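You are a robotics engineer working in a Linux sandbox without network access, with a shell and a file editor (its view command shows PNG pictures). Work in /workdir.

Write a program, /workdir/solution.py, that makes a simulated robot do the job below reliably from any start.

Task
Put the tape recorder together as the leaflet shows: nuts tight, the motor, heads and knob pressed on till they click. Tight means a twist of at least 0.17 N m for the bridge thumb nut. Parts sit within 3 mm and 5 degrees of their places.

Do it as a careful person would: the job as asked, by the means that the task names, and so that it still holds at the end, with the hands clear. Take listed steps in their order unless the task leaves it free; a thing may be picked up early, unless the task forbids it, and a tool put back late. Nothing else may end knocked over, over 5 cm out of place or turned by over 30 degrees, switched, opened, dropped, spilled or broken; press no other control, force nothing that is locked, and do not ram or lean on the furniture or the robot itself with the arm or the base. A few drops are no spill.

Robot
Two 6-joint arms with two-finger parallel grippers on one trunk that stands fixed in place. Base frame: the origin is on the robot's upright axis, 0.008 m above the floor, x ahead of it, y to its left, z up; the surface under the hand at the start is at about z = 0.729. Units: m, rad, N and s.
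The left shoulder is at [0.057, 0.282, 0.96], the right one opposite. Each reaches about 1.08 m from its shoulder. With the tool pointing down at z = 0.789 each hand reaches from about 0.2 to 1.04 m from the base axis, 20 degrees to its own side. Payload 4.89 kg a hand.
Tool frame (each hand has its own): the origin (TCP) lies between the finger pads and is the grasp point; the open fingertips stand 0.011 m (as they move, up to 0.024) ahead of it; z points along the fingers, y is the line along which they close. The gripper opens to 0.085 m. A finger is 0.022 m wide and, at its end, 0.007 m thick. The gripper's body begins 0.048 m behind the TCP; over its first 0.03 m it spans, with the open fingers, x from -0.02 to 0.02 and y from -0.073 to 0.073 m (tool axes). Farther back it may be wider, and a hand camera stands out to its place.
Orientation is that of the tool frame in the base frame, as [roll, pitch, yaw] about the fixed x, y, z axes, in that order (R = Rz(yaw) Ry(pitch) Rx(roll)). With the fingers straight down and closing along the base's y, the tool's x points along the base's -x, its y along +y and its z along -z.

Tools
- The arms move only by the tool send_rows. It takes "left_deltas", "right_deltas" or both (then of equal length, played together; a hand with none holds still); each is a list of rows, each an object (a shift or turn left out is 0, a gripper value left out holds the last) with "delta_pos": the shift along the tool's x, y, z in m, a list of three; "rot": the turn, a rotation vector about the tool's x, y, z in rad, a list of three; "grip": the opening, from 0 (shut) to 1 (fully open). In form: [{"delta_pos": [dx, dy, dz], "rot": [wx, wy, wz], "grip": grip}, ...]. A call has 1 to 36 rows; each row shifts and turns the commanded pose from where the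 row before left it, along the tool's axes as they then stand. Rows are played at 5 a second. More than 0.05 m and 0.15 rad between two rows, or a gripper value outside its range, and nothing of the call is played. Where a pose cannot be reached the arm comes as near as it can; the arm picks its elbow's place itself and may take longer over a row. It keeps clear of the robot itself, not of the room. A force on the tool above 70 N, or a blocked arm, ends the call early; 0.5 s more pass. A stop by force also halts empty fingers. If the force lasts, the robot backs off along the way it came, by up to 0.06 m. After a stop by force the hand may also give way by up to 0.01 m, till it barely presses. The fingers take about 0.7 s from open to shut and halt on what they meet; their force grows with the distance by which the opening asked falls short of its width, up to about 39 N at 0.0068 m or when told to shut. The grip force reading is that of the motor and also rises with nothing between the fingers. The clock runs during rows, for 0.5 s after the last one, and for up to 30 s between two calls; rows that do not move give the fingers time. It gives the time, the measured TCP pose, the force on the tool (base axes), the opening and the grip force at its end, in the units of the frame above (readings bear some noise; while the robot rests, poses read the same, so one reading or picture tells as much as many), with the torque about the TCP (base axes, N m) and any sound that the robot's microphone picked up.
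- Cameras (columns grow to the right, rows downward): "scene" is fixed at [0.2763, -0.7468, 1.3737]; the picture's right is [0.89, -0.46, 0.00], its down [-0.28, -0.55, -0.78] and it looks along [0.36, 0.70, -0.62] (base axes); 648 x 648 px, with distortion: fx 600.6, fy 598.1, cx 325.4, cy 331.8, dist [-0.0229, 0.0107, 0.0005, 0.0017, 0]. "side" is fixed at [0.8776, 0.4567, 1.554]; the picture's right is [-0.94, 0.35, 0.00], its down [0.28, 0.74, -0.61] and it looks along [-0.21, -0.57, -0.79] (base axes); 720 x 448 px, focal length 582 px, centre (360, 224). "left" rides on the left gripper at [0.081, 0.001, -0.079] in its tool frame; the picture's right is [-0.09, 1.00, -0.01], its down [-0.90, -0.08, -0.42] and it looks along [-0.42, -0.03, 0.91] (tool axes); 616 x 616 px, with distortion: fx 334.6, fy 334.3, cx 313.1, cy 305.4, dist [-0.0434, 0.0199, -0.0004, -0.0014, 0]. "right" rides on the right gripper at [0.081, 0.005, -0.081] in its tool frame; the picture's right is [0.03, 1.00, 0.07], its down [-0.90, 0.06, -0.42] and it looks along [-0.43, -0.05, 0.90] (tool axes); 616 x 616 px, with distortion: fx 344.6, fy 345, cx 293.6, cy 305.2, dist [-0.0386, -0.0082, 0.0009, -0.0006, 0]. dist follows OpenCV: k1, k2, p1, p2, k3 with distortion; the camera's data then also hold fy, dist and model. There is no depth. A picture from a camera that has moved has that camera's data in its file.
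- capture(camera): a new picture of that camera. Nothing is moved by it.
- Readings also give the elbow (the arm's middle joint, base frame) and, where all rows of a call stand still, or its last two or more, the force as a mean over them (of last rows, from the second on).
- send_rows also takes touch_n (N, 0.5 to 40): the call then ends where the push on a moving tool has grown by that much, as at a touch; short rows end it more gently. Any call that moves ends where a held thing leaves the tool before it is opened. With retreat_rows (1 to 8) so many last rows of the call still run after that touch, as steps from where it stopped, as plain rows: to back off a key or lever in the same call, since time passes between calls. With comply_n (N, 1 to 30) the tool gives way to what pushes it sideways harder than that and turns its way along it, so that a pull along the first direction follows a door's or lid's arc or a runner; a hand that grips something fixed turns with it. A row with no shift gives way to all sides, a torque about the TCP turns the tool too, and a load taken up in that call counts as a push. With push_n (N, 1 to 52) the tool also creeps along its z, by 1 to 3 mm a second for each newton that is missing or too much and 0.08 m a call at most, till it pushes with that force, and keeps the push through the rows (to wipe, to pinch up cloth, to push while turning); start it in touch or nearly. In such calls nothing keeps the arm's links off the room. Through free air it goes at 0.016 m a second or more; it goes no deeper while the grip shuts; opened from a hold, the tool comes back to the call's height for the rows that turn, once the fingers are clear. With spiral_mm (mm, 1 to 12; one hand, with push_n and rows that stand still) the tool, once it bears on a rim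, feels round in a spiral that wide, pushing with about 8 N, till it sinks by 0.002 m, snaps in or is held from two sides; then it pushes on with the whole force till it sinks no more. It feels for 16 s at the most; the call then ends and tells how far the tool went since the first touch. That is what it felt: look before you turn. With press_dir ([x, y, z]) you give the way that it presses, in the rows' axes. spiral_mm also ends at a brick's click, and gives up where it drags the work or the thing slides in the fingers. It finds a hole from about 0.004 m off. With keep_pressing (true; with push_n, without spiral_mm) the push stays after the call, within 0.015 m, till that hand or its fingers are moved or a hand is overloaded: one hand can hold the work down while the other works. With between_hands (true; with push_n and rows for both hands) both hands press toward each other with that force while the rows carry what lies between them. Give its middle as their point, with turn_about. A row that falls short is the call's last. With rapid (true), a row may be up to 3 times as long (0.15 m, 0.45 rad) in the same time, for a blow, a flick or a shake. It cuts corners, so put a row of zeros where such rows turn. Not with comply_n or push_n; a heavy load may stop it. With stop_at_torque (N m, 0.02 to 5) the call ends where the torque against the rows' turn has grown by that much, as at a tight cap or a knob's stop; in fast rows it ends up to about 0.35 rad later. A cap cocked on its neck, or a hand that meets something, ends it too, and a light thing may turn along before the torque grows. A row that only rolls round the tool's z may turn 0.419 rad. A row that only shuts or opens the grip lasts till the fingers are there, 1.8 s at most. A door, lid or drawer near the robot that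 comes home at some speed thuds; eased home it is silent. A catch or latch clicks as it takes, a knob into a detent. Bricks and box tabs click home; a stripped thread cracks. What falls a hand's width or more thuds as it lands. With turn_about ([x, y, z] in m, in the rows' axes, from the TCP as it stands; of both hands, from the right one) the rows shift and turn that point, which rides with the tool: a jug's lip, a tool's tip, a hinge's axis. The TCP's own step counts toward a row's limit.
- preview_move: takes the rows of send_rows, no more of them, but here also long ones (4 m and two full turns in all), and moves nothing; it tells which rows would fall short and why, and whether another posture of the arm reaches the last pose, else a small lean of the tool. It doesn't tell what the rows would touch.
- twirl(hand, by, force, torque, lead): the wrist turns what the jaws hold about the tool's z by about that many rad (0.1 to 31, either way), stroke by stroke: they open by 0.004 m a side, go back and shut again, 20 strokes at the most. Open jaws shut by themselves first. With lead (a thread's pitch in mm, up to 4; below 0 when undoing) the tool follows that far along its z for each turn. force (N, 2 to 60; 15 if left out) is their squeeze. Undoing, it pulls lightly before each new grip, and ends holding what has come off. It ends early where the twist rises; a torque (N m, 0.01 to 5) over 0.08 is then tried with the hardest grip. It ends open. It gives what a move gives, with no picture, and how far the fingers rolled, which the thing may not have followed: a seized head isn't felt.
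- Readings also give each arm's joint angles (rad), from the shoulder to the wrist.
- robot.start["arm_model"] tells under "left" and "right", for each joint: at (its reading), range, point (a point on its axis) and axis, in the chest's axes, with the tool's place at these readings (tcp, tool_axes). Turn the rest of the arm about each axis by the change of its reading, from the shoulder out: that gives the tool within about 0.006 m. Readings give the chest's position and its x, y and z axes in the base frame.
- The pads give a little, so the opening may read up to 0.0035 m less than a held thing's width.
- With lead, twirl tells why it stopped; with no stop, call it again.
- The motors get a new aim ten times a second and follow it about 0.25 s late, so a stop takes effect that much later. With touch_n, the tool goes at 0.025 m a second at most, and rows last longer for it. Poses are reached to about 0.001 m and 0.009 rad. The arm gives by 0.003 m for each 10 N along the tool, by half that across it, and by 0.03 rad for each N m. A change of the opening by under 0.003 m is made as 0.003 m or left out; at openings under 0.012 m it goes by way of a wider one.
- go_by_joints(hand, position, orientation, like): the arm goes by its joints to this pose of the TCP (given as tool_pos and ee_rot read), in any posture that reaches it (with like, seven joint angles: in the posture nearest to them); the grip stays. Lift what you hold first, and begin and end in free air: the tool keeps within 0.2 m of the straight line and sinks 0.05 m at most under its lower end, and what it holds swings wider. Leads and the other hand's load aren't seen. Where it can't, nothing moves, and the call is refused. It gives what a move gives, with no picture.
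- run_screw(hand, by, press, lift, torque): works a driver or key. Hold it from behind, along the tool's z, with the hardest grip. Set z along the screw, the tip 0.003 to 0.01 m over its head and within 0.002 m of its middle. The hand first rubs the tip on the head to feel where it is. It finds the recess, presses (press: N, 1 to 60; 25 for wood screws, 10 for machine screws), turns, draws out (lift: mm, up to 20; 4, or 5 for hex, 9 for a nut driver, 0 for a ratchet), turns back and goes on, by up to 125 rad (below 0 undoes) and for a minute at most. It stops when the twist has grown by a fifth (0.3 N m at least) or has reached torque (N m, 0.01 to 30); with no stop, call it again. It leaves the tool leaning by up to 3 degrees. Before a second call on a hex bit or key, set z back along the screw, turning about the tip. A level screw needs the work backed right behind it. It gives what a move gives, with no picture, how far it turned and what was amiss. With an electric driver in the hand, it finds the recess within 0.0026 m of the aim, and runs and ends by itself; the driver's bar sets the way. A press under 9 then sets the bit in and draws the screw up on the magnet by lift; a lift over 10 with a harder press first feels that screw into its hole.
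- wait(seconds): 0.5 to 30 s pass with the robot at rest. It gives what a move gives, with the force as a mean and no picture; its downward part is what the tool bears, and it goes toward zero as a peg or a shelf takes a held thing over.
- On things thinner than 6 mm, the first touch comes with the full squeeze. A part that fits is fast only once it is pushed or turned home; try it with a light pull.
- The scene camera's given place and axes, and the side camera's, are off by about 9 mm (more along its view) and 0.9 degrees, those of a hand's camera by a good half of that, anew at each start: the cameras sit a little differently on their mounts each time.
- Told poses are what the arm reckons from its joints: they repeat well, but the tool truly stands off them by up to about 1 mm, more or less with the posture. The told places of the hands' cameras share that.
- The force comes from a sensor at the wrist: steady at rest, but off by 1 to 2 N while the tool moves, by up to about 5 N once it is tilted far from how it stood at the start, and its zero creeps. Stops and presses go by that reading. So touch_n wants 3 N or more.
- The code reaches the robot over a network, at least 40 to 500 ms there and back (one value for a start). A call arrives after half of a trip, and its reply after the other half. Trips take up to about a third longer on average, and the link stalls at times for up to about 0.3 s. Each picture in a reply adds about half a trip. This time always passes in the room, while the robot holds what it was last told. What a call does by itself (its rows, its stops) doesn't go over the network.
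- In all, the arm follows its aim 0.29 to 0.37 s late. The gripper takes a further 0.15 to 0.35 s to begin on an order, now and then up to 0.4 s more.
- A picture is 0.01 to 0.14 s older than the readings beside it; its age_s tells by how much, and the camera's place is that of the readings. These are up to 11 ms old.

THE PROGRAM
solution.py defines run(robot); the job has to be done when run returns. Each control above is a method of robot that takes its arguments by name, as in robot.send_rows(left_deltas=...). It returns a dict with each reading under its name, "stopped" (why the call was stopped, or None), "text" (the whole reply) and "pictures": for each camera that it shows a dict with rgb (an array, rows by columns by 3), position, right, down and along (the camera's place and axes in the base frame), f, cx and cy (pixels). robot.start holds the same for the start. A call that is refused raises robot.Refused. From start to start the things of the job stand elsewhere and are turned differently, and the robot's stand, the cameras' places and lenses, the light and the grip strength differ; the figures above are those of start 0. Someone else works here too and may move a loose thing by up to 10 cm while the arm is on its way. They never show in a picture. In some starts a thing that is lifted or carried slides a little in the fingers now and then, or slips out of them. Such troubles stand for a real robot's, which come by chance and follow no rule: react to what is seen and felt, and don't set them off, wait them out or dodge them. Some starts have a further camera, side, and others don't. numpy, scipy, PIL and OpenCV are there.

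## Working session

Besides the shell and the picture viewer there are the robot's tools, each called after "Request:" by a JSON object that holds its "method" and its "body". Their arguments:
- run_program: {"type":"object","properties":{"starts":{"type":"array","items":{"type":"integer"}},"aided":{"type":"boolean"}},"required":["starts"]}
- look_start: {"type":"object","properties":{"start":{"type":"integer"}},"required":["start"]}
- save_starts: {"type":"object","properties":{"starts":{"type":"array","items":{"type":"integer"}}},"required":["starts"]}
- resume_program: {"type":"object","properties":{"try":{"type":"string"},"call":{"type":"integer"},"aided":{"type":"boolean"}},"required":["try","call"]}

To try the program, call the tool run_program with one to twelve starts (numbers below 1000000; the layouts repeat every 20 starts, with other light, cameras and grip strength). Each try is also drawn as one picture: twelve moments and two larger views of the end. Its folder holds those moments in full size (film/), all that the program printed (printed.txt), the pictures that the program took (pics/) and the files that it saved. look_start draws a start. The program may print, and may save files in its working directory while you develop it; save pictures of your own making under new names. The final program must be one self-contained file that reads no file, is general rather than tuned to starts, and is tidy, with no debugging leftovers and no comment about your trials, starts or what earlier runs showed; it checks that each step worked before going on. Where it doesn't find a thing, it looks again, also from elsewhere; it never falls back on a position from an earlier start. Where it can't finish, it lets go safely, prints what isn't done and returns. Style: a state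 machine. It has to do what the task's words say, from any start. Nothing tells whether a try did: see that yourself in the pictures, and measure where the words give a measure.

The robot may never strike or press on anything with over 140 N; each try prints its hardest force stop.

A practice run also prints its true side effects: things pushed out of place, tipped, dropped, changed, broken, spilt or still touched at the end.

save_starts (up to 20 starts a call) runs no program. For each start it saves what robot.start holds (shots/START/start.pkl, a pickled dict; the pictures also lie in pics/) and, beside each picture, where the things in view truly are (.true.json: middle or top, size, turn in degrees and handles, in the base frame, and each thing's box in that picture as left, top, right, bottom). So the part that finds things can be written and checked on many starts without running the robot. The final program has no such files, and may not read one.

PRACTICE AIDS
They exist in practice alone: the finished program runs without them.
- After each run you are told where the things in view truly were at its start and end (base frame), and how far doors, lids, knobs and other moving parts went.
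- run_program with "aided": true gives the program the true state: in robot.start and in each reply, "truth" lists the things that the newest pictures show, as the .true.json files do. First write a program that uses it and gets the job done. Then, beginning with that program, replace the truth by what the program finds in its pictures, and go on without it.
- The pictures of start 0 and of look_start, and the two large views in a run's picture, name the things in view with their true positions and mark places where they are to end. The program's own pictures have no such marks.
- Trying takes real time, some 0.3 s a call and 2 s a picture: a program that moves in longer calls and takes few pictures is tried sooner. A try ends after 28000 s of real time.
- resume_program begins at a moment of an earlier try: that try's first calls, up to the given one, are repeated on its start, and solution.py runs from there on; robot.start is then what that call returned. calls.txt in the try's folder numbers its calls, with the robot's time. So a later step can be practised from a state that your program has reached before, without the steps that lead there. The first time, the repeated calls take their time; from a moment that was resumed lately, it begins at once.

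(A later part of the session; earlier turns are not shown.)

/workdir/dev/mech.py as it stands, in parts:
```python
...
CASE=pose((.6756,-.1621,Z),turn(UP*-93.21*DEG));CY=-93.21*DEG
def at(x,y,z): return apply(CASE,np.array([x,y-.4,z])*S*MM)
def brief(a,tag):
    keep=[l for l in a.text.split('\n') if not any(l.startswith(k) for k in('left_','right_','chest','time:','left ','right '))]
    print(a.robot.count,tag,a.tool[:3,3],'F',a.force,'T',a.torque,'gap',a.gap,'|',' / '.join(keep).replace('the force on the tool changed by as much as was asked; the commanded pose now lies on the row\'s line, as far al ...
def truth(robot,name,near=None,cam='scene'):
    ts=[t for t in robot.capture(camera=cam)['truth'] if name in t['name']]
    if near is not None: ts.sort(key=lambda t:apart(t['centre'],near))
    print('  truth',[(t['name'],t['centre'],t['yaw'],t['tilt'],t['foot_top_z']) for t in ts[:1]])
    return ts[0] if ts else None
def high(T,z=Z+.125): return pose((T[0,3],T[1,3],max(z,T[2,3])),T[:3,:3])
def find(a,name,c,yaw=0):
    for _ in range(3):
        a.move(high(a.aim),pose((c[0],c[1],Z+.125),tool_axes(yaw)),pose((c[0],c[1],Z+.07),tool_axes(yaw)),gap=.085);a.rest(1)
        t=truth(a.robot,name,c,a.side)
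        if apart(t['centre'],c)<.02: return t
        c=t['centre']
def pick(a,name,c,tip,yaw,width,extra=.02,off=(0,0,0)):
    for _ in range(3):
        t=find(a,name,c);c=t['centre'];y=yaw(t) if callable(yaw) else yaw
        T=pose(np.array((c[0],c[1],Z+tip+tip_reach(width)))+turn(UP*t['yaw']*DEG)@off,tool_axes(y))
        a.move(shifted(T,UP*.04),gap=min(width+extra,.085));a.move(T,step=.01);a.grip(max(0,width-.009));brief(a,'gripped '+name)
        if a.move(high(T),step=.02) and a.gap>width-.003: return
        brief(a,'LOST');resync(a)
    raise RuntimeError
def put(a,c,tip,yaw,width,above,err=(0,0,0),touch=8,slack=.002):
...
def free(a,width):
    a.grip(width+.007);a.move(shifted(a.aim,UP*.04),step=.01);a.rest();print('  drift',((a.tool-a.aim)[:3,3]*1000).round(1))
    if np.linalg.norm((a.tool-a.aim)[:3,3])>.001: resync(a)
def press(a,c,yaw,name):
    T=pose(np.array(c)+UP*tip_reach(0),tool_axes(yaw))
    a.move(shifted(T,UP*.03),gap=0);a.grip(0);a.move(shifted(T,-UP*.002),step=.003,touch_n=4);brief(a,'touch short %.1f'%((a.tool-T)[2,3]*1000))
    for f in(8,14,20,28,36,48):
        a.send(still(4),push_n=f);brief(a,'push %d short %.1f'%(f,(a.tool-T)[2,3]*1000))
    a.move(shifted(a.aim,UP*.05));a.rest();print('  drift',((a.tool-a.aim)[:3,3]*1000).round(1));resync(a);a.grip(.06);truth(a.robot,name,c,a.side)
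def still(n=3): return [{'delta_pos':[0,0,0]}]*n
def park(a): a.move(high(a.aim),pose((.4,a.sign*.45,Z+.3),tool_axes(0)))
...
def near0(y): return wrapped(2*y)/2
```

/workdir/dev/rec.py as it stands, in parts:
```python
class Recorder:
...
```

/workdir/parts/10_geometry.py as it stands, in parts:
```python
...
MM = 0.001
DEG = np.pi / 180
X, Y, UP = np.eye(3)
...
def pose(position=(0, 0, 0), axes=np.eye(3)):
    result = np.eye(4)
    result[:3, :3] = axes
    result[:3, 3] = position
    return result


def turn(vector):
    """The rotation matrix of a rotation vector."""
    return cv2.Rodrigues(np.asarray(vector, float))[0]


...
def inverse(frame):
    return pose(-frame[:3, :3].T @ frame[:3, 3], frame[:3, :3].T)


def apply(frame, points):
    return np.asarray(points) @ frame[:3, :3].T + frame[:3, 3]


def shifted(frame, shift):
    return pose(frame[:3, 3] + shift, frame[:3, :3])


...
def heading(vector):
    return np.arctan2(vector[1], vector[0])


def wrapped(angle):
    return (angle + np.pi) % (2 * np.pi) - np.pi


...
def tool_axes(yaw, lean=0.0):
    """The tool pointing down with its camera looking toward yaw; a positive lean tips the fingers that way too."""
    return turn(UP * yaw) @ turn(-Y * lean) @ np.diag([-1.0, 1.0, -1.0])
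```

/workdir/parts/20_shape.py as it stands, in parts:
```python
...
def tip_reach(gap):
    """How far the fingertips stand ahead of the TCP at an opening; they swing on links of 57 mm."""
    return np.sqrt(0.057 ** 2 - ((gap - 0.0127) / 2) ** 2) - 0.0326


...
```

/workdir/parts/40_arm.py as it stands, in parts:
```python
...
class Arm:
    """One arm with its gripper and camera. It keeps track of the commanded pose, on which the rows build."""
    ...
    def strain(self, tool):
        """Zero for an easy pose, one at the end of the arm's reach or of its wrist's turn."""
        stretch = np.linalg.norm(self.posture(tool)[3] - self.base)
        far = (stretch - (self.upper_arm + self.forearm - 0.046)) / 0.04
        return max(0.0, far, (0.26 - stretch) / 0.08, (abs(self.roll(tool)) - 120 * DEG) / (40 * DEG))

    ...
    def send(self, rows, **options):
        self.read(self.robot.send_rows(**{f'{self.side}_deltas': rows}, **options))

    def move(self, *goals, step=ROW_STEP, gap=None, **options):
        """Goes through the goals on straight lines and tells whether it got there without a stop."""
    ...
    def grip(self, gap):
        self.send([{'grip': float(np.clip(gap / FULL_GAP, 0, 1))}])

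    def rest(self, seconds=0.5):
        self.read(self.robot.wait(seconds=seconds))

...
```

Request:
{"method": "resume_program", "body": {"try": "009_start0", "call": 127, "aided": true}}

```text
start 0: the program ran to its end; ended at 556 s after 53 calls; force stops 0; side effects: none; picture: runs/010_start0/film.png
truly, at the start (base frame, m): tape recorder case middle [0.676, -0.162, 0.762], turned -93.0 degrees; capstan flywheel middle [0.513, 0.063, 0.749], turned -39.0 degrees; idler wheel middle [0.606, -0.342, 0.735], turned -169.0 degrees; reel platter middle [0.591, 0.211, 0.737], turned -2.0 degrees; reel platter middle [0.503, -0.004, 0.737], turned 64.0 degrees; head bridge middle [0.794, 0.11, 0.738], turned 4.0 degrees; pinch roller middle [0.497, -0.397, 0.735], turned -3.0 degrees; tape guide middle [0.486, -0.158, 0.736], turned 28.0 degrees; tape guide middle [0.562, -0.231, 0.736], turned 146.0 degrees; full tape reel middle [0.804, -0.007, 0.735], turned -10.0 degrees; empty tape reel middle [0.615, 0.019, 0.735], turned 39.0 degrees; tape motor middle [0.673, 0.205, 0.743], turned 108.0 degrees; bridge thumb nut middle [0.584, 0.155, 0.736], turned -109.0 degrees; bridge thumb nut middle [0.52, -0.23, 0.736], turned 69.0 degrees; erase head middle [0.812, -0.319, 0.735], turned 160.0 degrees; play head middle [0.615, 0.095, 0.735], turned 7.0 degrees
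truly, at the end (base frame, m): tape recorder case middle [0.677, -0.161, 0.762], turned -94.0 degrees; capstan flywheel middle [0.65, -0.191, 0.78], turned 11.0 degrees; idler wheel middle [0.666, -0.154, 0.767], turned -103.0 degrees; reel platter middle [0.718, -0.117, 0.769], turned -3.0 degrees; reel platter middle [0.712, -0.21, 0.769], turned 63.0 degrees; head bridge middle [0.641, -0.158, 0.786], turned -94.0 degrees; pinch roller middle [0.497, -0.397, 0.735], turned -3.0 degrees; tape guide middle [0.486, -0.158, 0.736], turned 28.0 degrees; tape guide middle [0.562, -0.231, 0.736], turned 146.0 degrees; full tape reel middle [0.804, -0.007, 0.735], turned -10.0 degrees; empty tape reel middle [0.615, 0.019, 0.735], turned 39.0 degrees; tape motor middle [0.674, -0.135, 0.756], turned -122.0 degrees; bridge thumb nut middle [0.644, -0.092, 0.789], turned -106.0 degrees; bridge thumb nut middle [0.635, -0.225, 0.789], turned 121.0 degrees; erase head middle [0.812, -0.319, 0.735], turned 160.0 degrees; play head middle [0.615, 0.095, 0.735], turned 7.0 degrees
1.0, 0.0], [0.0, 0.0, 1.0]]
fingers rolled: 0.0
strokes: 0
stopped: the jaws are shut, and hold nothing
  drift [0.1 0.7 0.1]
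  truth [('bridge thumb nut', [0.52, -0.23, 0.736], 69.0, 0, [0.729, 0.743])]
34 gripped nut [ 0.5206 -0.2292  0.7602] F [0.1 0.5 0.6] T [-0.08  0.01  0.02] gap 0.02 | 
39 put short [ 0.9  0.6 11.1] [ 0.6356 -0.2257  0.8233] F [0.9 0.1 0.3] T [0.01 0.   0.02] gap 0.02 | stopped in row 8 (right hand): TOUCH
  truth [('bridge thumb nut', [0.635, -0.226, 0.799], 70.0, 0, [0.792, 0.806])]
41 twirl 9.2 t=423 [ 0.6356 -0.2257  0.8214] F [-0.3 -0.3  0.4] T [ 0.04 -0.03  0.01] gap 0.0307 | fingers rolled: 6.283 / strokes: 4
  truth [('bridge thumb nut', [0.636, -0.225, 0.793], 76.0, 0, [0.786, 0.8])]
43 twirl 8.7 t=453 [ 0.6356 -0.2261  0.8209] F [ 0.  -0.2  0.2] T [0.04 0.01 0.02] gap 0.0307 | fingers rolled: 6.283 / strokes: 4
  truth [('bridge thumb nut', [0.636, -0.225, 0.792], 76.0, 0, [0.785, 0.799])]
45 twirl 7.0 t=487 [ 0.6353 -0.2254  0.8192] F [ 0.8 -0.5  0.3] T [0.06 0.13 0.01] gap 0.0296 | fingers rolled: 6.283 / strokes: 4
  truth [('bridge thumb nut', [0.635, -0.225, 0.791], 75.0, 0, [0.784, 0.798])]
47 twirl 6.1 t=521 [ 0.6355 -0.2255  0.8183] F [ 0.5 -0.4  0.6] T [0.06 0.09 0.01] gap 0.0296 | fingers rolled: 6.283 / strokes: 4
  truth [('bridge thumb nut', [0.635, -0.225, 0.79], 75.0, 0, [0.783, 0.797])]
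49 twirl 8.4 t=552 [ 0.6355 -0.2248  0.8206] F [0.1 0.3 0.5] T [-0.03  0.03  0.  ] gap 0.0 | fingers rolled: 4.817 / strokes: 3 / stopped: the grip shut on nothing
  truth [('bridge thumb nut', [0.635, -0.225, 0.789], 120.0, 0, [0.783, 0.796])]
time: 552.1
left_tool_pos: [0.399, 0.4487, 1.0307]
left_ee_rot: [3.134, -0.002, 3.141]
left_ft_force: [0.7, -0.5, -0.1]
left_mean force: [0.55, -0.34, -0.09]
left_wrist_torque: [0.06, 0.09, 0.0]
left_finger_gap: 0.0266
left_finger_force: 0.1
left_joint angles: [-0.485, -0.415, 0.0, 2.182, 1.768, 1.576, -0.485]
left_elbow: [-0.0892, 0.3341, 1.3491]
right_tool_pos: [0.6355, -0.2248, 0.8206]
right_ee_rot: [-3.128, -0.029, 1.763]
right_ft_force: [0.1, 0.3, 0.5]
right_mean force: [0.4, -0.03, 0.96]
right_wrist_torque: [-0.03, 0.03, 0.0]
right_finger_gap: 0.0
right_finger_force: 30.5
right_joint angles: [0.093, 0.511, 0.0, 1.806, 2.3, 1.543, 1.471]
right_elbow: [0.2658, -0.394, 1.3309]
chest position: [-0.0002, -0.0002, 0.9601]
chest axes: [[1.0, 0.0, 0.0], [0.0, 1.0, 0.0], [0.0, 0.0, 1.0]]
fingers rolled: 4.817
strokes: 3
stopped: the grip shut on nothing
  drift [-0.2 -0.8 -0.4]
calls 53
```

```bash
cd /workdir && head -28 runs/010*/printed.txt | cut -c1-460
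```

```text
['stopped', 'text', 'time', 'left_tool_pos', 'left_ee_rot', 'left_ft_force', 'left_mean force', 'left_wrist_torque', 'left_finger_gap', 'left_finger_force', 'left_joint angles', 'left_elbow', 'right_tool_pos', 'right_ee_rot', 'right_ft_force', 'right_mean force', 'right_wrist_torque', 'right_finger_gap', 'right_finger_force', 'right_joint angles', 'right_elbow', 'chest position', 'chest axes', 'truth', 'pictures', 'arm_model']
  truth [('bridge thumb nut', [0.584, 0.155, 0.736], -109.0, 0, [0.729, 0.743])]
6 gripped nut [0.5848 0.1556 0.7622] F [ 0.5 -0.5 -0.2] T [0.04 0.06 0.  ] gap 0.02 | 
11 put short [ 0.5 -0.3  7.7] [ 0.6426 -0.094   0.8199] F [1.1 0.2 0.8] T [-0.03  0.13  0.  ] gap 0.02 | stopped in row 9 (left hand): TOUCH
  truth [('bridge thumb nut', [0.642, -0.093, 0.794], -108.0, 0, [0.787, 0.801])]
13 twirl 6.5 t=241 [ 0.6418 -0.0939  0.8187] F [ 0.5 -0.3 -0.2] T [ 0.01  0.07 -0.01] gap 0.0307 | fingers rolled: 6.283 / strokes: 3
  truth [('bridge thumb nut', [0.642, -0.093, 0.793], -107.0, 0, [0.786, 0.8])]
15 twirl 5.9 t=270 [ 0.6415 -0.0933  0.8181] F [0.8 0.  0.1] T [0.01 0.11 0.  ] gap 0.0296 | fingers rolled: 6.283 / strokes: 3
  truth [('bridge thumb nut', [0.642, -0.093, 0.792], -106.0, 0, [0.785, 0.799])]
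17 twirl 5.4 t=298 [ 0.6418 -0.0937  0.8176] F [ 1.  -0.6 -0.2] T [ 0.06  0.12 -0.01] gap 0.0296 | fingers rolled: 6.283 / strokes: 3
  truth [('bridge thumb nut', [0.642, -0.093, 0.791], -106.0, 0, [0.784, 0.798])]
19 twirl 4.9 t=326 [ 0.6421 -0.0933  0.8171] F [ 0.7 -0.3  0. ] T [ 0.04  0.1  -0.01] gap 0.0296 | fingers rolled: 6.283 / strokes: 3
  truth [('bridge thumb nut', [0.642, -0.093, 0.79], -105.0, 0, [0.783, 0.797])]
21 twirl 4.4 t=360 [ 0.6471 -0.0922  0.8166] F [ 1.2 -0.6  0.4] T [ 0.07  0.16 -0.02] gap 0.0496 | fingers rolled: 6.283 / strokes: 3
  truth [('bridge thumb nut', [0.644, -0.092, 0.789], -105.0, 0, [0.782, 0.796])]
23 twirl 8.0 t=363 [ 0.647  -0.0917  0.8202] F [ 1.2 -0.4 -0.1] T [ 0.03  0.17 -0.02] gap 0.0 | fingers rolled: 0.0 / strokes: 0 / stopped: the jaws are shut, and hold nothing
  truth [('bridge thumb nut', [0.644, -0.092, 0.789], -107.0, 0, [0.782, 0.796])]
time: 363.0
left_tool_pos: [0.647, -0.0917, 0.8202]
left_ee_rot: [3.128, 0.005, 0.005]
left_ft_force: [1.2, -0.4, -0.1]
left_mean force: [1.36, -0.26, 0.53]
left_wrist_torque: [0.03, 0.17, -0.02]
left_finger_gap: 0.0
left_finger_force: 31.3
left_joint angles: [0.539, 0.845, 0.0, 1.204, 2.053, 1.557, -2.597]
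left_elbow: [0.329, 0.2511, 1.2421]
right_tool_pos: [0.3996, -0.449, 1.0291]
```

```bash
cd /workdir && cat > dev/e2.py <<'EOF'
def run(robot):
    robot=Recorder(robot)
    L,R=[Arm(robot,s) for s in('left','right')]
    def nut(a,c,x,pin,more):
        mid=near0(CY+heading(np.array(pin)-(x,-2)))
        pick(a,'nut',c,.0065,0,.0194)
        T=put(a,at(x,-40,56.6),.0065,mid,.0194,.016,touch=5,slack=.0085);truth(robot,'nut',at(x,-40,56),cam=a.side)
        a.grip(.025);a.move(pose(T[:3,3]+UP*.001,tool_axes(mid-40*DEG)))
        roll=lambda ang,n:[{'rot':[0,0,ang/n]}]*n
        for k in range(40):
            back=wrapped(heading(-a.aim[:3,0])-mid-40*DEG)
            a.send([{'grip':.025/.085}]+roll(back,4)+still(1)+[{'grip':.0175/.085}]+roll(80*DEG,4),stop_at_torque=.1)
            if k%6==0 or a.stopped: brief(a,'stroke %d t=%.1f yaw %.0f'%(k,robot.time,wrapped(heading(-a.tool[:3,0])-mid)/DEG));truth(robot,'nut',at(x,-40,56),cam=a.side)
            if a.stopped: break
        a.aim=pose(a.aim[:3,3],tool_axes(heading(-a.tool[:3,0])))
        a.grip(.025);a.move(pose(T[:3,3]+UP*.001,tool_axes(mid+40*DEG)));a.grip(.01);brief(a,'regrip %.1f'%(wrapped(heading(-a.tool[:3,0])-mid)/DEG))
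        if more:
            for k in range(16):
                a.send(roll(.06,1)+still(2));brief(a,'tight %.1f'%(wrapped(heading(-a.tool[:3,0])-mid)/DEG))
                if k%3==2: print([(t['name'][-4:],t['yaw']) for t in robot.capture(camera=a.side)['truth'] if 'case' in t['name'] or 'nut' in t['name']])
        else:
            a.send(roll(80*DEG,30),stop_at_torque=.24);brief(a,'tight %.1f'%(wrapped(heading(-a.tool[:3,0])-mid)/DEG));a.rest();brief(a,'rest')
            print([(t['name'][-4:],t['yaw']) for t in robot.capture(camera=a.side)['truth'] if 'case' in t['name'] or 'nut' in t['name']])
        a.aim=pose(a.aim[:3,3],tool_axes(heading(-a.tool[:3,0])));free(a,.0194);brief(a,'free')
    nut(L,(.584,.155),-72,(-52,13),False)
    park(L)
    nut(R,(.52,-.23),72,(56,13),True)
EOF
cat parts/10_geometry.py parts/20_shape.py parts/40_arm.py dev/rec.py dev/mech.py dev/e2.py > solution.py
```

```text
(no output)
```

Request:
{"method": "resume_program", "body": {"try": "009_start0", "call": 127, "aided": true}}

```text
start 0: the program ran to its end; ended at 508 s after 125 calls; force stops 0; side effects: none; picture: runs/011_start0/film.png
truly, at the start (base frame, m): tape recorder case middle [0.676, -0.162, 0.762], turned -93.0 degrees; capstan flywheel middle [0.513, 0.063, 0.749], turned -39.0 degrees; idler wheel middle [0.606, -0.342, 0.735], turned -169.0 degrees; reel platter middle [0.591, 0.211, 0.737], turned -2.0 degrees; reel platter middle [0.503, -0.004, 0.737], turned 64.0 degrees; head bridge middle [0.794, 0.11, 0.738], turned 4.0 degrees; pinch roller middle [0.497, -0.397, 0.735], turned -3.0 degrees; tape guide middle [0.486, -0.158, 0.736], turned 28.0 degrees; tape guide middle [0.562, -0.231, 0.736], turned 146.0 degrees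; full tape reel middle [0.804, -0.007, 0.735], turned -10.0 degrees; empty tape reel middle [0.615, 0.019, 0.735], turned 39.0 degrees; tape motor middle [0.673, 0.205, 0.743], turned 108.0 degrees; bridge thumb nut middle [0.584, 0.155, 0.736], turned -109.0 degrees; bridge thumb nut middle [0.52, -0.23, 0.736], turned 69.0 degrees; erase head middle [0.812, -0.319, 0.735], turned 160.0 degrees; play head middle [0.615, 0.095, 0.735], turned 7.0 degrees
truly, at the end (base frame, m): tape recorder case middle [0.676, -0.162, 0.762], turned -93.0 degrees; capstan flywheel middle [0.649, -0.192, 0.78], turned 11.0 degrees; idler wheel middle [0.665, -0.155, 0.767], turned -102.0 degrees; reel platter middle [0.717, -0.118, 0.769], turned -2.0 degrees; reel platter middle [0.711, -0.21, 0.769], turned 63.0 degrees; head bridge middle [0.64, -0.16, 0.786], turned -93.0 degrees; pinch roller middle [0.497, -0.397, 0.735], turned -3.0 degrees; tape guide middle [0.486, -0.158, 0.736], turned 28.0 degrees; tape guide middle [0.562, -0.231, 0.736], turned 146.0 degrees; full tape reel middle [0.804, -0.007, 0.735], turned -10.0 degrees; empty tape reel middle [0.615, 0.019, 0.735], turned 39.0 degrees; tape motor middle [0.673, -0.136, 0.756], turned -122.0 degrees; bridge thumb nut middle [0.642, -0.093, 0.789], turned 56.0 degrees; bridge thumb nut middle [0.634, -0.226, 0.789], turned -36.0 degrees; erase head middle [0.812, -0.319, 0.735], turned 160.0 degrees; play head middle [0.615, 0.095, 0.735], turned 7.0 degrees
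 [('bridge thumb nut', [0.634, -0.226, 0.791], 156.0, 0, [0.784, 0.798])]
90 stroke 18 t=449.8 yaw -40 [ 0.6349 -0.2262  0.813 ] F [ 0.4 -0.1  0.3] T [-0.04  0.07  0.04] gap 0.0204 | 
  truth [('bridge thumb nut', [0.634, -0.226, 0.79], 36.0, 0, [0.783, 0.797])]
97 stroke 24 t=477.7 yaw 11 [ 0.6346 -0.2257  0.8131] F [ 0.1 -0.3  0.2] T [ 0.04  0.05 -0.13] gap 0.0196 | stopped in row 10 (right hand): the torque grew by the amount asked; the commanded pose is now the measured one
  truth [('bridge thumb nut', [0.634, -0.226, 0.789], -22.0, 0, [0.782, 0.796])]
101 regrip 40.4 [ 0.6344 -0.2256  0.8133] F [-1.1 -0.8  0.5] T [0.09 0.23 0.02] gap 0.0196 | 
102 tight 37.1 [ 0.6345 -0.2256  0.8133] F [ 0.4 -0.9  0.7] T [0.11 0.09 0.13] gap 0.0196 | 
103 tight 33.6 [ 0.6345 -0.2255  0.8133] F [1.7 0.4 0.1] T [0.02 0.18 0.13] gap 0.0196 | 
104 tight 30.2 [ 0.6345 -0.2255  0.8133] F [ 1.6 -0.3  0.5] T [0.09 0.17 0.13] gap 0.0196 | 
[('case', -93.0), (' nut', 56.0), (' nut', -28.0)]
106 tight 26.9 [ 0.6346 -0.2254  0.8133] F [ 0.7 -0.3  0.8] T [0.14 0.14 0.16] gap 0.02 | 
107 tight 23.5 [ 0.6347 -0.2254  0.8133] F [ 0.1 -1.   0.8] T [0.07 0.   0.27] gap 0.02 | 
108 tight 19.9 [ 0.6349 -0.2255  0.8133] F [ 1.1 -0.1  0. ] T [0.07 0.12 0.22] gap 0.02 | 
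[('case', -93.0), (' nut', 56.0), (' nut', -34.0)]
110 tight 16.3 [ 0.635  -0.2255  0.8133] F [-0.1 -0.7  1.7] T [0.11 0.14 0.25] gap 0.02 | 
111 tight 12.8 [ 0.6347 -0.226   0.8133] F [ 1.4 -0.4  0. ] T [0.09 0.13 0.11] gap 0.0204 | 
112 tight 9.5 [ 0.6348 -0.2259  0.8132] F [ 0.7 -0.2  0.6] T [0.06 0.2  0.15] gap 0.0204 | 
[('case', -93.0), (' nut', 56.0), (' nut', -34.0)]
114 tight 6.0 [ 0.6348 -0.2259  0.8132] F [ 2.2 -0.3  0.1] T [0.09 0.17 0.09] gap 0.02 | 
115 tight 2.5 [ 0.6349 -0.2259  0.8132] F [ 0.4 -0.3  0.6] T [0.   0.11 0.05] gap 0.02 | 
116 tight -1.0 [ 0.6349 -0.2258  0.8132] F [-0.4 -0.6  0.9] T [ 0.01 -0.03  0.1 ] gap 0.0196 | 
[('case', -93.0), (' nut', 56.0), (' nut', -35.0)]
118 tight -4.4 [ 0.635  -0.2258  0.8132] F [ 1.1 -0.3  0.5] T [0.18 0.19 0.12] gap 0.0196 | 
119 tight -7.7 [ 0.6351 -0.2258  0.8132] F [ 0.5 -0.7  0.5] T [-0.13 -0.02  0.19] gap 0.02 | 
120 tight -10.9 [ 0.6351 -0.2258  0.8132] F [ 0.4 -0.3  0.3] T [-0.04 -0.01  0.23] gap 0.02 | 
[('case', -93.0), (' nut', 56.0), (' nut', -35.0)]
122 tight -14.3 [ 0.6352 -0.2258  0.8132] F [0.5 0.4 0.3] T [-0.11  0.02  0.22] gap 0.02 | 
  drift [-0.1  0.6 -0.2]
125 free [ 0.6346 -0.2257  0.853 ] F [ 0.5 -0.5 -0.3] T [0.07 0.07 0.01] gap 0.0259 |
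```

```bash
cd /workdir && cat runs/011*/printed.txt | sed 's/bridge thumb //' | cut -c1-330 | head -52
```

```text
  truth [('nut', [0.584, 0.155, 0.736], -109.0, 0, [0.729, 0.743])]
6 gripped nut [0.5848 0.1556 0.7622] F [ 0.5 -0.5 -0.2] T [0.04 0.06 0.  ] gap 0.02 | 
11 put short [ 0.9 -0.5  7.5] [ 0.643  -0.0942  0.8197] F [ 0.8 -0.4  0.3] T [ 0.04  0.1  -0.01] gap 0.02 | stopped in row 9 (left hand): TOUCH
  truth [('nut', [0.642, -0.093, 0.794], -164.0, 0, [0.787, 0.801])]
15 stroke 0 t=228.9 yaw -40 [ 0.6421 -0.0943  0.8132] F [-0.8 -1.9 -0.3] T [-0.12  0.14  0.03] gap 0.0204 | 
  truth [('nut', [0.642, -0.093, 0.793], 116.0, 0, [0.786, 0.8])]
22 stroke 6 t=253.8 yaw -40 [ 0.6422 -0.0937  0.8132] F [ 0.   0.3 -0.1] T [-0.03  0.06  0.02] gap 0.0204 | 
  truth [('nut', [0.642, -0.093, 0.792], -4.0, 0, [0.785, 0.799])]
29 stroke 12 t=280.8 yaw -40 [ 0.6423 -0.0939  0.8145] F [-0.1  0.   2.2] T [ 0.    0.05 -0.02] gap 0.0204 | 
  truth [('nut', [0.642, -0.093, 0.791], -124.0, 0, [0.784, 0.798])]
36 stroke 18 t=305.6 yaw -40 [ 0.6422 -0.0939  0.8132] F [ 0.6 -0.5 -1. ] T [-0.03  0.15  0.01] gap 0.0204 | 
  truth [('nut', [0.642, -0.093, 0.79], 117.0, 0, [0.783, 0.797])]
43 stroke 24 t=329.8 yaw 11 [ 0.6426 -0.0936  0.813 ] F [ 1.2 -0.3  0.3] T [ 0.03  0.13 -0.1 ] gap 0.0196 | stopped in row 10 (left hand): the torque grew by the amount asked; the commanded pose is now the measured one
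  truth [('nut', [0.642, -0.093, 0.789], 59.0, 0, [0.782, 0.796])]
47 regrip 40.2 [ 0.6427 -0.0934  0.8131] F [0.5 1.2 0.5] T [0.04 0.02 0.01] gap 0.0196 | 
48 tight 35.5 [ 0.6427 -0.0934  0.8131] F [ 1.  -0.4 -0.2] T [ 0.07  0.13 -0.17] gap 0.0196 | stopped in row 3 (left hand): the torque grew by the amount asked; the commanded pose is now the measured one
49 rest [ 0.6427 -0.0934  0.8131] F [ 0.4 -1.1  0. ] T [ 0.15  0.06 -0.08] gap 0.0196 | 
[('case', -93.0), (' nut', 56.0), (' nut', 69.0)]
  drift [0.4 0.4 0.2]
53 free [ 0.6425 -0.0933  0.8534] F [ 0.8 -0.6 -0.4] T [ 0.05  0.1  -0.01] gap 0.0266 | 
  truth [('nut', [0.52, -0.23, 0.736], 69.0, 0, [0.729, 0.743])]
60 gripped nut [ 0.5206 -0.2294  0.7603] F [-0.2  0.2  0.7] T [-0.03 -0.01  0.04] gap 0.02 | 
65 put short [0.1 0.9 5.7] [ 0.6348 -0.2254  0.8179] F [-0.3  0.3  0.2] T [-0.01  0.01  0.  ] gap 0.02 | stopped in row 9 (right hand): TOUCH
  truth [('nut', [0.634, -0.226, 0.794], 114.0, 0, [0.787, 0.801])]
69 stroke 0 t=368.7 yaw -40 [ 0.6348 -0.226   0.813 ] F [-0.3 -0.3  0.4] T [-0.06 -0.01  0.01] gap 0.0204 | 
  truth [('nut', [0.634, -0.226, 0.793], 34.0, 0, [0.786, 0.8])]
76 stroke 6 t=394.6 yaw -40 [ 0.6346 -0.226   0.813 ] F [0.3 0.6 0. ] T [-0.13  0.06  0.03] gap 0.0204 | 
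  truth [('nut', [0.634, -0.226, 0.792], -85.0, 0, [0.785, 0.799])]
83 stroke 12 t=423.1 yaw -40 [ 0.6347 -0.2261  0.8141] F [-0.3 -0.4  2.5] T [-0.02  0.05 -0.01] gap 0.0204 | 
  truth [('nut', [0.634, -0.226, 0.791], 156.0, 0, [0.784, 0.798])]
90 stroke 18 t=449.8 yaw -40 [ 0.6349 -0.2262  0.813 ] F [ 0.4 -0.1  0.3] T [-0.04  0.07  0.04] gap 0.0204 | 
  truth [('nut', [0.634, -0.226, 0.79], 36.0, 0, [0.783, 0.797])]
97 stroke 24 t=477.7 yaw 11 [ 0.6346 -0.2257  0.8131] F [ 0.1 -0.3  0.2] T [ 0.04  0.05 -0.13] gap 0.0196 | stopped in row 10 (right hand): the torque grew by the amount asked; the commanded pose is now the measured one
  truth [('nut', [0.634, -0.226, 0.789], -22.0, 0, [0.782, 0.796])]
101 regrip 40.4 [ 0.6344 -0.2256  0.8133] F [-1.1 -0.8  0.5] T [0.09 0.23 0.02] gap 0.0196 | 
102 tight 37.1 [ 0.6345 -0.2256  0.8133] F [ 0.4 -0.9  0.7] T [0.11 0.09 0.13] gap 0.0196 | 
103 tight 33.6 [ 0.6345 -0.2255  0.8133] F [1.7 0.4 0.1] T [0.02 0.18 0.13] gap 0.0196 | 
104 tight 30.2 [ 0.6345 -0.2255  0.8133] F [ 1.6 -0.3  0.5] T [0.09 0.17 0.13] gap 0.0196 | 
[('case', -93.0), (' nut', 56.0), (' nut', -28.0)]
106 tight 26.9 [ 0.6346 -0.2254  0.8133] F [ 0.7 -0.3  0.8] T [0.14 0.14 0.16] gap 0.02 | 
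107 tight 23.5 [ 0.6347 -0.2254  0.8133] F [ 0.1 -1.   0.8] T [0.07 0.   0.27] gap 0.02 | 
108 tight 19.9 [ 0.6349 -0.2255  0.8133] F [ 1.1 -0.1  0. ] T [0.07 0.12 0.22] gap 0.02 | 
[('case', -93.0), (' nut', 56.0), (' nut', -34.0)]
110 tight 16.3 [ 0.635  -0.2255  0.8133] F [-0.1 -0.7  1.7] T [0.11 0.14 0.25] gap 0.02 | 
111 tight 12.8 [ 0.6347 -0.226   0.8133] F [ 1.4 -0.4  0. ] T [0.09 0.13 0.11] gap 0.0204 | 
112 tight 9.5 [ 0.6348 -0.2259  0.8132] F [ 0.7 -0.2  0.6] T [0.06 0.2  0.15] gap 0.0204 | 
[('case', -93.0), (' nut', 56.0), (' nut', -34.0)]
114 tight 6.0 [ 0.6348 -0.2259  0.8132] F [ 2.2 -0.3  0.1] T [0.09 0.17 0.09] gap 0.02 | 
115 tight 2.5 [ 0.6349 -0.2259  0.8132] F [ 0.4 -0.3  0.6] T [0.   0.11 0.05] gap 0.02 | 
116 tight -1.0 [ 0.6349 -0.2258  0.8132] F [-0.4 -0.6  0.9] T [ 0.01 -0.03  0.1 ] gap 0.0196 | 
[('case', -93.0), (' nut', 56.0), (' nut', -35.0)]
118 tight -4.4 [ 0.635  -0.2258  0.8132] F [ 1.1 -0.3  0.5] T [0.18 0.19 0.12] gap 0.0196 | 
```

```bash
cd /workdir && grep -n " 47[0-9]\.\| 46[0-9]\." runs/011_start0/calls.txt; cat > dev/e3.py <<'EOF'
def run(robot):
    robot=Recorder(robot)
    a=Arm(robot,'right');mid=near0(CY+heading(np.array((56,13))-(72,-2)));P=a.tool[:3,3].copy()
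    roll=lambda ang,n:[{'rot':[0,0,ang/n]}]*n
    def show(tag):
        y=wrapped(heading(-a.tool[:3,0])-mid)/DEG;T=a.torque[2];s=bool(a.stopped);h='heard' in a.text
        a.aim=pose(a.aim[:3,3],tool_axes(heading(-a.tool[:3,0])));a.grip(.025)
        print(tag,'yaw %.1f'%y,T,s,h,[(t['name'][-4:],t['yaw']) for t in robot.capture(camera=a.side)['truth'] if 'case' in t['name'] or 'nut' in t['name']][::2])
    show('start')
    for tq in(.06,.1,.14,.18,.22,.26,.3,.35,.4,.5,.6,.8):
        a.move(pose(P,tool_axes(mid+40*DEG)));a.grip(0);a.send(roll(36*.02,36),stop_at_torque=tq);show('tq %.2f'%tq)
    for k in range(3):
        a.move(pose(P,tool_axes(mid+40*DEG)));a.grip(0);a.send(roll(80*DEG,4+12*(2-k)));show('fast')
EOF
cat parts/10_geometry.py parts/20_shape.py parts/40_arm.py dev/rec.py dev/mech.py dev/e3.py > solution.py
```

```text
221:221 465.4 s send_rows
222:222 469.6 s send_rows
223:223 474.1 s send_rows
224:224 477.7 s send_rows
225:225 477.8 s capture
226:226 479.6 s send_rows
```

Request:
{"method": "resume_program", "body": {"try": "011_start0", "call": 223, "aided": true}}

```text
start 0: the program ran to its end; ended at 619 s after 77 calls; force stops 0; side effects: the hand isn't clear of tr flywheel; picture: runs/012_start0/film.png
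truly, at the start (base frame, m): tape recorder case middle [0.676, -0.162, 0.762], turned -93.0 degrees; capstan flywheel middle [0.513, 0.063, 0.749], turned -39.0 degrees; idler wheel middle [0.606, -0.342, 0.735], turned -169.0 degrees; reel platter middle [0.591, 0.211, 0.737], turned -2.0 degrees; reel platter middle [0.503, -0.004, 0.737], turned 64.0 degrees; head bridge middle [0.794, 0.11, 0.738], turned 4.0 degrees; pinch roller middle [0.497, -0.397, 0.735], turned -3.0 degrees; tape guide middle [0.486, -0.158, 0.736], turned 28.0 degrees; tape guide middle [0.562, -0.231, 0.736], turned 146.0 degrees; full tape reel middle [0.804, -0.007, 0.735], turned -10.0 degrees; empty tape reel middle [0.615, 0.019, 0.735], turned 39.0 degrees; tape motor middle [0.673, 0.205, 0.743], turned 108.0 degrees; bridge thumb nut middle [0.584, 0.155, 0.736], turned -109.0 degrees; bridge thumb nut middle [0.52, -0.23, 0.736], turned 69.0 degrees; erase head middle [0.812, -0.319, 0.735], turned 160.0 degrees; play head middle [0.615, 0.095, 0.735], turned 7.0 degrees
truly, at the end (base frame, m): tape recorder case middle [0.675, -0.161, 0.762], turned -94.0 degrees; capstan flywheel middle [0.649, -0.191, 0.78], turned 11.0 degrees; idler wheel middle [0.665, -0.155, 0.767], turned -103.0 degrees; reel platter middle [0.717, -0.118, 0.769], turned -2.0 degrees; reel platter middle [0.711, -0.21, 0.769], turned 63.0 degrees; head bridge middle [0.639, -0.159, 0.786], turned -94.0 degrees; pinch roller middle [0.497, -0.397, 0.735], turned -3.0 degrees; tape guide middle [0.486, -0.158, 0.736], turned 28.0 degrees; tape guide middle [0.562, -0.231, 0.736], turned 146.0 degrees; full tape reel middle [0.804, -0.007, 0.735], turned -10.0 degrees; empty tape reel middle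 [0.615, 0.019, 0.735], turned 39.0 degrees; tape motor middle [0.673, -0.135, 0.756], turned -122.0 degrees; bridge thumb nut middle [0.642, -0.093, 0.789], turned 55.0 degrees; bridge thumb nut middle [0.634, -0.225, 0.789], turned -46.0 degrees; erase head middle [0.812, -0.319, 0.735], turned 160.0 degrees; play head middle [0.615, 0.095, 0.735], turned 7.0 degrees
start yaw -39.9 0.02 False False [('case', -93.0), (' nut', -4.0)]
tq 0.06 yaw 35.3 -0.05 True False [('case', -93.0), (' nut', -8.0)]
tq 0.10 yaw 36.0 0.0 True False [('case', -93.0), (' nut', -12.0)]
tq 0.14 yaw 35.3 -0.11 True False [('case', -93.0), (' nut', -17.0)]
tq 0.18 yaw 34.8 -0.09 True False [('case', -93.0), (' nut', -22.0)]
tq 0.22 yaw 37.8 -0.19 True False [('case', -93.0), (' nut', -23.0)]
tq 0.26 yaw 32.5 -0.2 True False [('case', -93.0), (' nut', -28.0)]
tq 0.30 yaw 29.4 -0.13 True False [('case', -93.0), (' nut', -30.0)]
tq 0.35 yaw 24.3 -0.13 True False [('case', -93.0), (' nut', -34.0)]
tq 0.40 yaw -0.9 0.08 False False [('case', -93.0), (' nut', -37.0)]
tq 0.50 yaw -1.5 0.13 False False [('case', -93.0), (' nut', -39.0)]
tq 0.60 yaw -1.3 0.14 False False [('case', -94.0), (' nut', -42.0)]
tq 0.80 yaw -1.3 0.15 False False [('case', -94.0), (' nut', -43.0)]
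fast yaw -40.2 0.15 False False [('case', -94.0), (' nut', -45.0)]
fast yaw -40.2 0.14 False False [('case', -94.0), (' nut', -46.0)]
fast yaw -40.1 0.07 False False [('case', -94.0), (' nut', -46.0)]
```

```bash
cd /workdir
tail -2 runs/011_start0/calls.txt; cat > dev/e4.py <<'EOF'
def run(robot):
    robot=Recorder(robot)
    L,R=[Arm(robot,s) for s in('left','right')]
    def head(a,name,c,x):
        t=find(a,name,c)
        M=pose((0,0,0),turn(UP*t['yaw']*DEG)@turn(X*90*DEG));M[:3,3]=np.r_[t['centre'][:2],Z+6.5*S*MM]-M[:3,2]*8.5*S*MM
        h=heading(M[:3,2])
        A=tool_axes(h,-50*DEG) if abs(h)<np.pi/2 else tool_axes(h+np.pi,40*DEG)
        u,w=(abs(A[:,0]@M[:3,k])*.011+.001 for k in(1,2))
        T=pose(apply(M,[0,u-6.5*S*MM,w])-A[:,2]*tip_reach(.0157),A)
        U=pose(np.r_[M[:2,3],Z],turn(np.cross(M[:3,2],UP)*np.pi/2)@M[:3,:3]);T2=U@inverse(M)@T
        print('strain',a.strain(T),a.strain(T2))
        a.move(high(a.aim),shifted(T,UP*.1),shifted(T,UP*.03),gap=.035);a.move(T,step=.005,touch_n=5);brief(a,'at');a.grip(.006);brief(a,'gripped');truth(robot,name,cam=a.side)
        if a.move(shifted(T,UP*.02),shifted(T2,UP*.02),shifted(T2,UP*.01)): truth(robot,name,cam=a.side);a.move(shifted(T2,-UP*.004),step=.002,touch_n=3)
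        brief(a,'set %.1f'%((a.tool-T2)[2,3]*1000));a.grip(.03);a.move(shifted(a.aim,UP*.1))
        want=CY+np.pi
        t=find(a,name,U[:3,3]);rel=min((0,np.pi),key=lambda r:abs(wrapped(t['yaw']*DEG+r)))
        pick(a,name,U[:3,3],.005,lambda t:t['yaw']*DEG+rel,.012);truth(robot,name,cam=a.side)
        put(a,at(x,-38+8.5,56.6),.005,want+rel,.012,.018,slack=.003);truth(robot,name,cam=a.side);free(a,.012);truth(robot,name,cam=a.side)
        press(a,at(x,-38+8.5,73.6),want+rel,name)
    head(R,'erase',(.812,-.319),-28);park(R)
    head(L,'play',(.615,.095),0);park(L)
    for name,c,x,y,w,yaw in(('guide',(.486,-.158),-52,13,.012,CY+37*DEG),('guide',(.562,-.231),56,13,.012,CY+137*DEG),('pinch',(.497,-.397),34,-1,.017,CY+90*DEG)):
        pick(R,name,c,.006,0,w)
        put(R,at(x,y-38,56.6),.006,near0(yaw),w,.02);free(R,w);truth(robot,name,at(x,y-38,56.6),cam='right')
    pick(R,'knob',(.766,-.435),.004,0,.0185)
    put(R,at(98,6.1,33),.004,0,.0185,.02,slack=.003);free(R,.0185);truth(robot,'knob',cam='right');press(R,at(98,6.1,50),0,'knob');park(R)
    for name,c,x in(('full',(.804,-.007),-50.1),('empty',(.615,.019),50.1)):
        pick(L,name,c,.0008,0,.0535)
        put(L,at(x,42.4,51),.0008,0,.0535,.025);free(L,.0535);truth(robot,name,cam='left')
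    L.move(pose(at(0,0,160),tool_axes(0)),gap=.085);L.rest()
    for t in robot.capture(camera='left')['truth']:
        print(t['name'],(apply(inverse(CASE),t['centre'])/S/MM).round(1),t['yaw'],t['tilt'],((np.array(t['foot_top_z'])-Z)/S/MM).round(1))
    park(L)
EOF
cat parts/10_geometry.py parts/20_shape.py parts/40_arm.py dev/rec.py dev/mech.py dev/e4.py > solution.py
```

```text
251 506.7 s send_rows
252 507.8 s wait
```

Request:
{"method": "resume_program", "body": {"try": "011_start0", "call": 252, "aided": true}}

```text
start 0: the program crashed; ended at 783 s after 155 calls; force stops 0; side effects: none; picture: runs/013_start0/film.png
truly, at the start (base frame, m): tape recorder case middle [0.676, -0.162, 0.762], turned -93.0 degrees; capstan flywheel middle [0.513, 0.063, 0.749], turned -39.0 degrees; idler wheel middle [0.606, -0.342, 0.735], turned -169.0 degrees; reel platter middle [0.591, 0.211, 0.737], turned -2.0 degrees; reel platter middle [0.503, -0.004, 0.737], turned 64.0 degrees; head bridge middle [0.794, 0.11, 0.738], turned 4.0 degrees; pinch roller middle [0.497, -0.397, 0.735], turned -3.0 degrees; tape guide middle [0.486, -0.158, 0.736], turned 28.0 degrees; tape guide middle [0.562, -0.231, 0.736], turned 146.0 degrees; full tape reel middle [0.804, -0.007, 0.735], turned -10.0 degrees; empty tape reel middle [0.615, 0.019, 0.735], turned 39.0 degrees; tape motor middle [0.673, 0.205, 0.743], turned 108.0 degrees; bridge thumb nut middle [0.584, 0.155, 0.736], turned -109.0 degrees; bridge thumb nut middle [0.52, -0.23, 0.736], turned 69.0 degrees; erase head middle [0.812, -0.319, 0.735], turned 160.0 degrees; play head middle [0.615, 0.095, 0.735], turned 7.0 degrees
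truly, at the end (base frame, m): tape recorder case middle [0.675, -0.161, 0.762], turned -94.0 degrees; capstan flywheel middle [0.648, -0.191, 0.78], turned 8.0 degrees; idler wheel middle [0.664, -0.154, 0.767], turned -103.0 degrees; reel platter middle [0.716, -0.117, 0.769], turned -2.0 degrees; reel platter middle [0.71, -0.209, 0.769], turned 63.0 degrees; head bridge middle [0.639, -0.159, 0.786], turned -94.0 degrees; pinch roller middle [0.639, -0.199, 0.797], turned 0.0 degrees; tape guide middle [0.653, -0.112, 0.788], turned -41.0 degrees; tape guide middle [0.648, -0.211, 0.788], turned -166.0 degrees; full tape reel middle [0.804, -0.007, 0.735], turned -10.0 degrees; empty tape reel middle [0.615, 0.019, 0.735], turned 39.0 degrees; tape motor middle [0.672, -0.135, 0.756], turned -122.0 degrees; bridge thumb nut middle [0.641, -0.092, 0.789], turned 56.0 degrees; bridge thumb nut middle [0.633, -0.225, 0.789], turned -36.0 degrees; erase head middle [0.648, -0.133, 0.791], turned 86.0 degrees; play head middle [0.646, -0.159, 0.79], turned 86.0 degrees
.6  1.6] T [0.11 0.05 0.01] gap 0.0111 | stopped in row 3 (right hand): TOUCH
111 put short [ 0.   1.1 11.3] [ 0.6549 -0.1118  0.8231] F [ 1.1 -0.4  0.8] T [0.06 0.14 0.01] gap 0.0111 | stopped in row 3 (right hand): TOUCH
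112 spiral short [-1.2  2.5 10.2] [ 0.6537 -0.1104  0.822 ] F [-0.9 -0.7  7.2] T [-0.08  0.05 -0.01] gap 0.0107 | the right tool went since the first touch: [-0.0014, 0.0014, -0.001]
  drift [-0.7 -0.5 -3.1]
  truth [('tape guide', [0.653, -0.112, 0.788], -41.0, 0, [0.782, 0.795])]
  truth [('tape guide', [0.562, -0.231, 0.736], 146.0, 0, [0.729, 0.742])]
122 gripped guide [ 0.5617 -0.2296  0.7585] F [0.8 0.  1.1] T [-0.02  0.11  0.  ] gap 0.0115 | 
127 put short [-1.8  0.6 -0.7] [ 0.6475 -0.2118  0.8111] F [-2.9  1.2  4.2] T [0.02 0.14 0.  ] gap 0.0115 | 
  drift [-1.1  0.2 -0.2]
  truth [('tape guide', [0.648, -0.211, 0.788], -167.0, 0, [0.782, 0.795])]
  truth [('pinch roller', [0.571, -0.426, 0.735], 5.0, 0, [0.729, 0.741])]
  truth [('pinch roller', [0.571, -0.426, 0.735], 5.0, 0, [0.729, 0.741])]
140 gripped pinch [ 0.5688 -0.425   0.7589] F [0.2 0.3 1.3] T [-0.04  0.07  0.  ] gap 0.017 | 
145 put short [ 1.  -0.3 17.2] [ 0.6386 -0.1917  0.829 ] F [0.8 0.4 1.4] T [-0.03  0.15  0.01] gap 0.017 | stopped in row 7 (right hand): TOUCH
146 put short [ 0.9 -0.1 17.2] [ 0.6385 -0.1915  0.829 ] F [0.2 0.3 1.4] T [-0.03  0.08  0.  ] gap 0.017 | stopped in row 3 (right hand): TOUCH
147 put short [ 0.7 -0.1 17.2] [ 0.6383 -0.1915  0.829 ] F [0.4 0.5 1.5] T [-0.06  0.12 -0.01] gap 0.017 | stopped in row 3 (right hand): TOUCH
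148 spiral short [ 1.7 -2.3 17.2] [ 0.6393 -0.1937  0.829 ] F [1.7 0.9 7.6] T [0.   0.09 0.  ] gap 0.017 | the right tool went since the first touch: [0.0004, -0.0023, -0.0003]
  drift [-1.5  0.  -4. ]
  truth [('pinch roller', [0.639, -0.199, 0.797], 0.0, 62, [0.784, 0.81])]
  truth []
Traceback (most recent call last):
  File "solution.py", line 415, in run
    pick(R,'knob',(.766,-.435),.004,0,.0185)
    ~~~~^^^^^^^^^^^^^^^^^^^^^^^^^^^^^^^^^^^^
  File "solution.py", line 360, in pick
    t=find(a,name,c);c=t['centre'];y=yaw(t) if callable(yaw) else yaw
  File "solution.py", line 356, in find
    if apart(t['centre'],c)<.02: return t
             ~^^^^^^^^^^
TypeError: 'NoneType' object is not subscriptable
```

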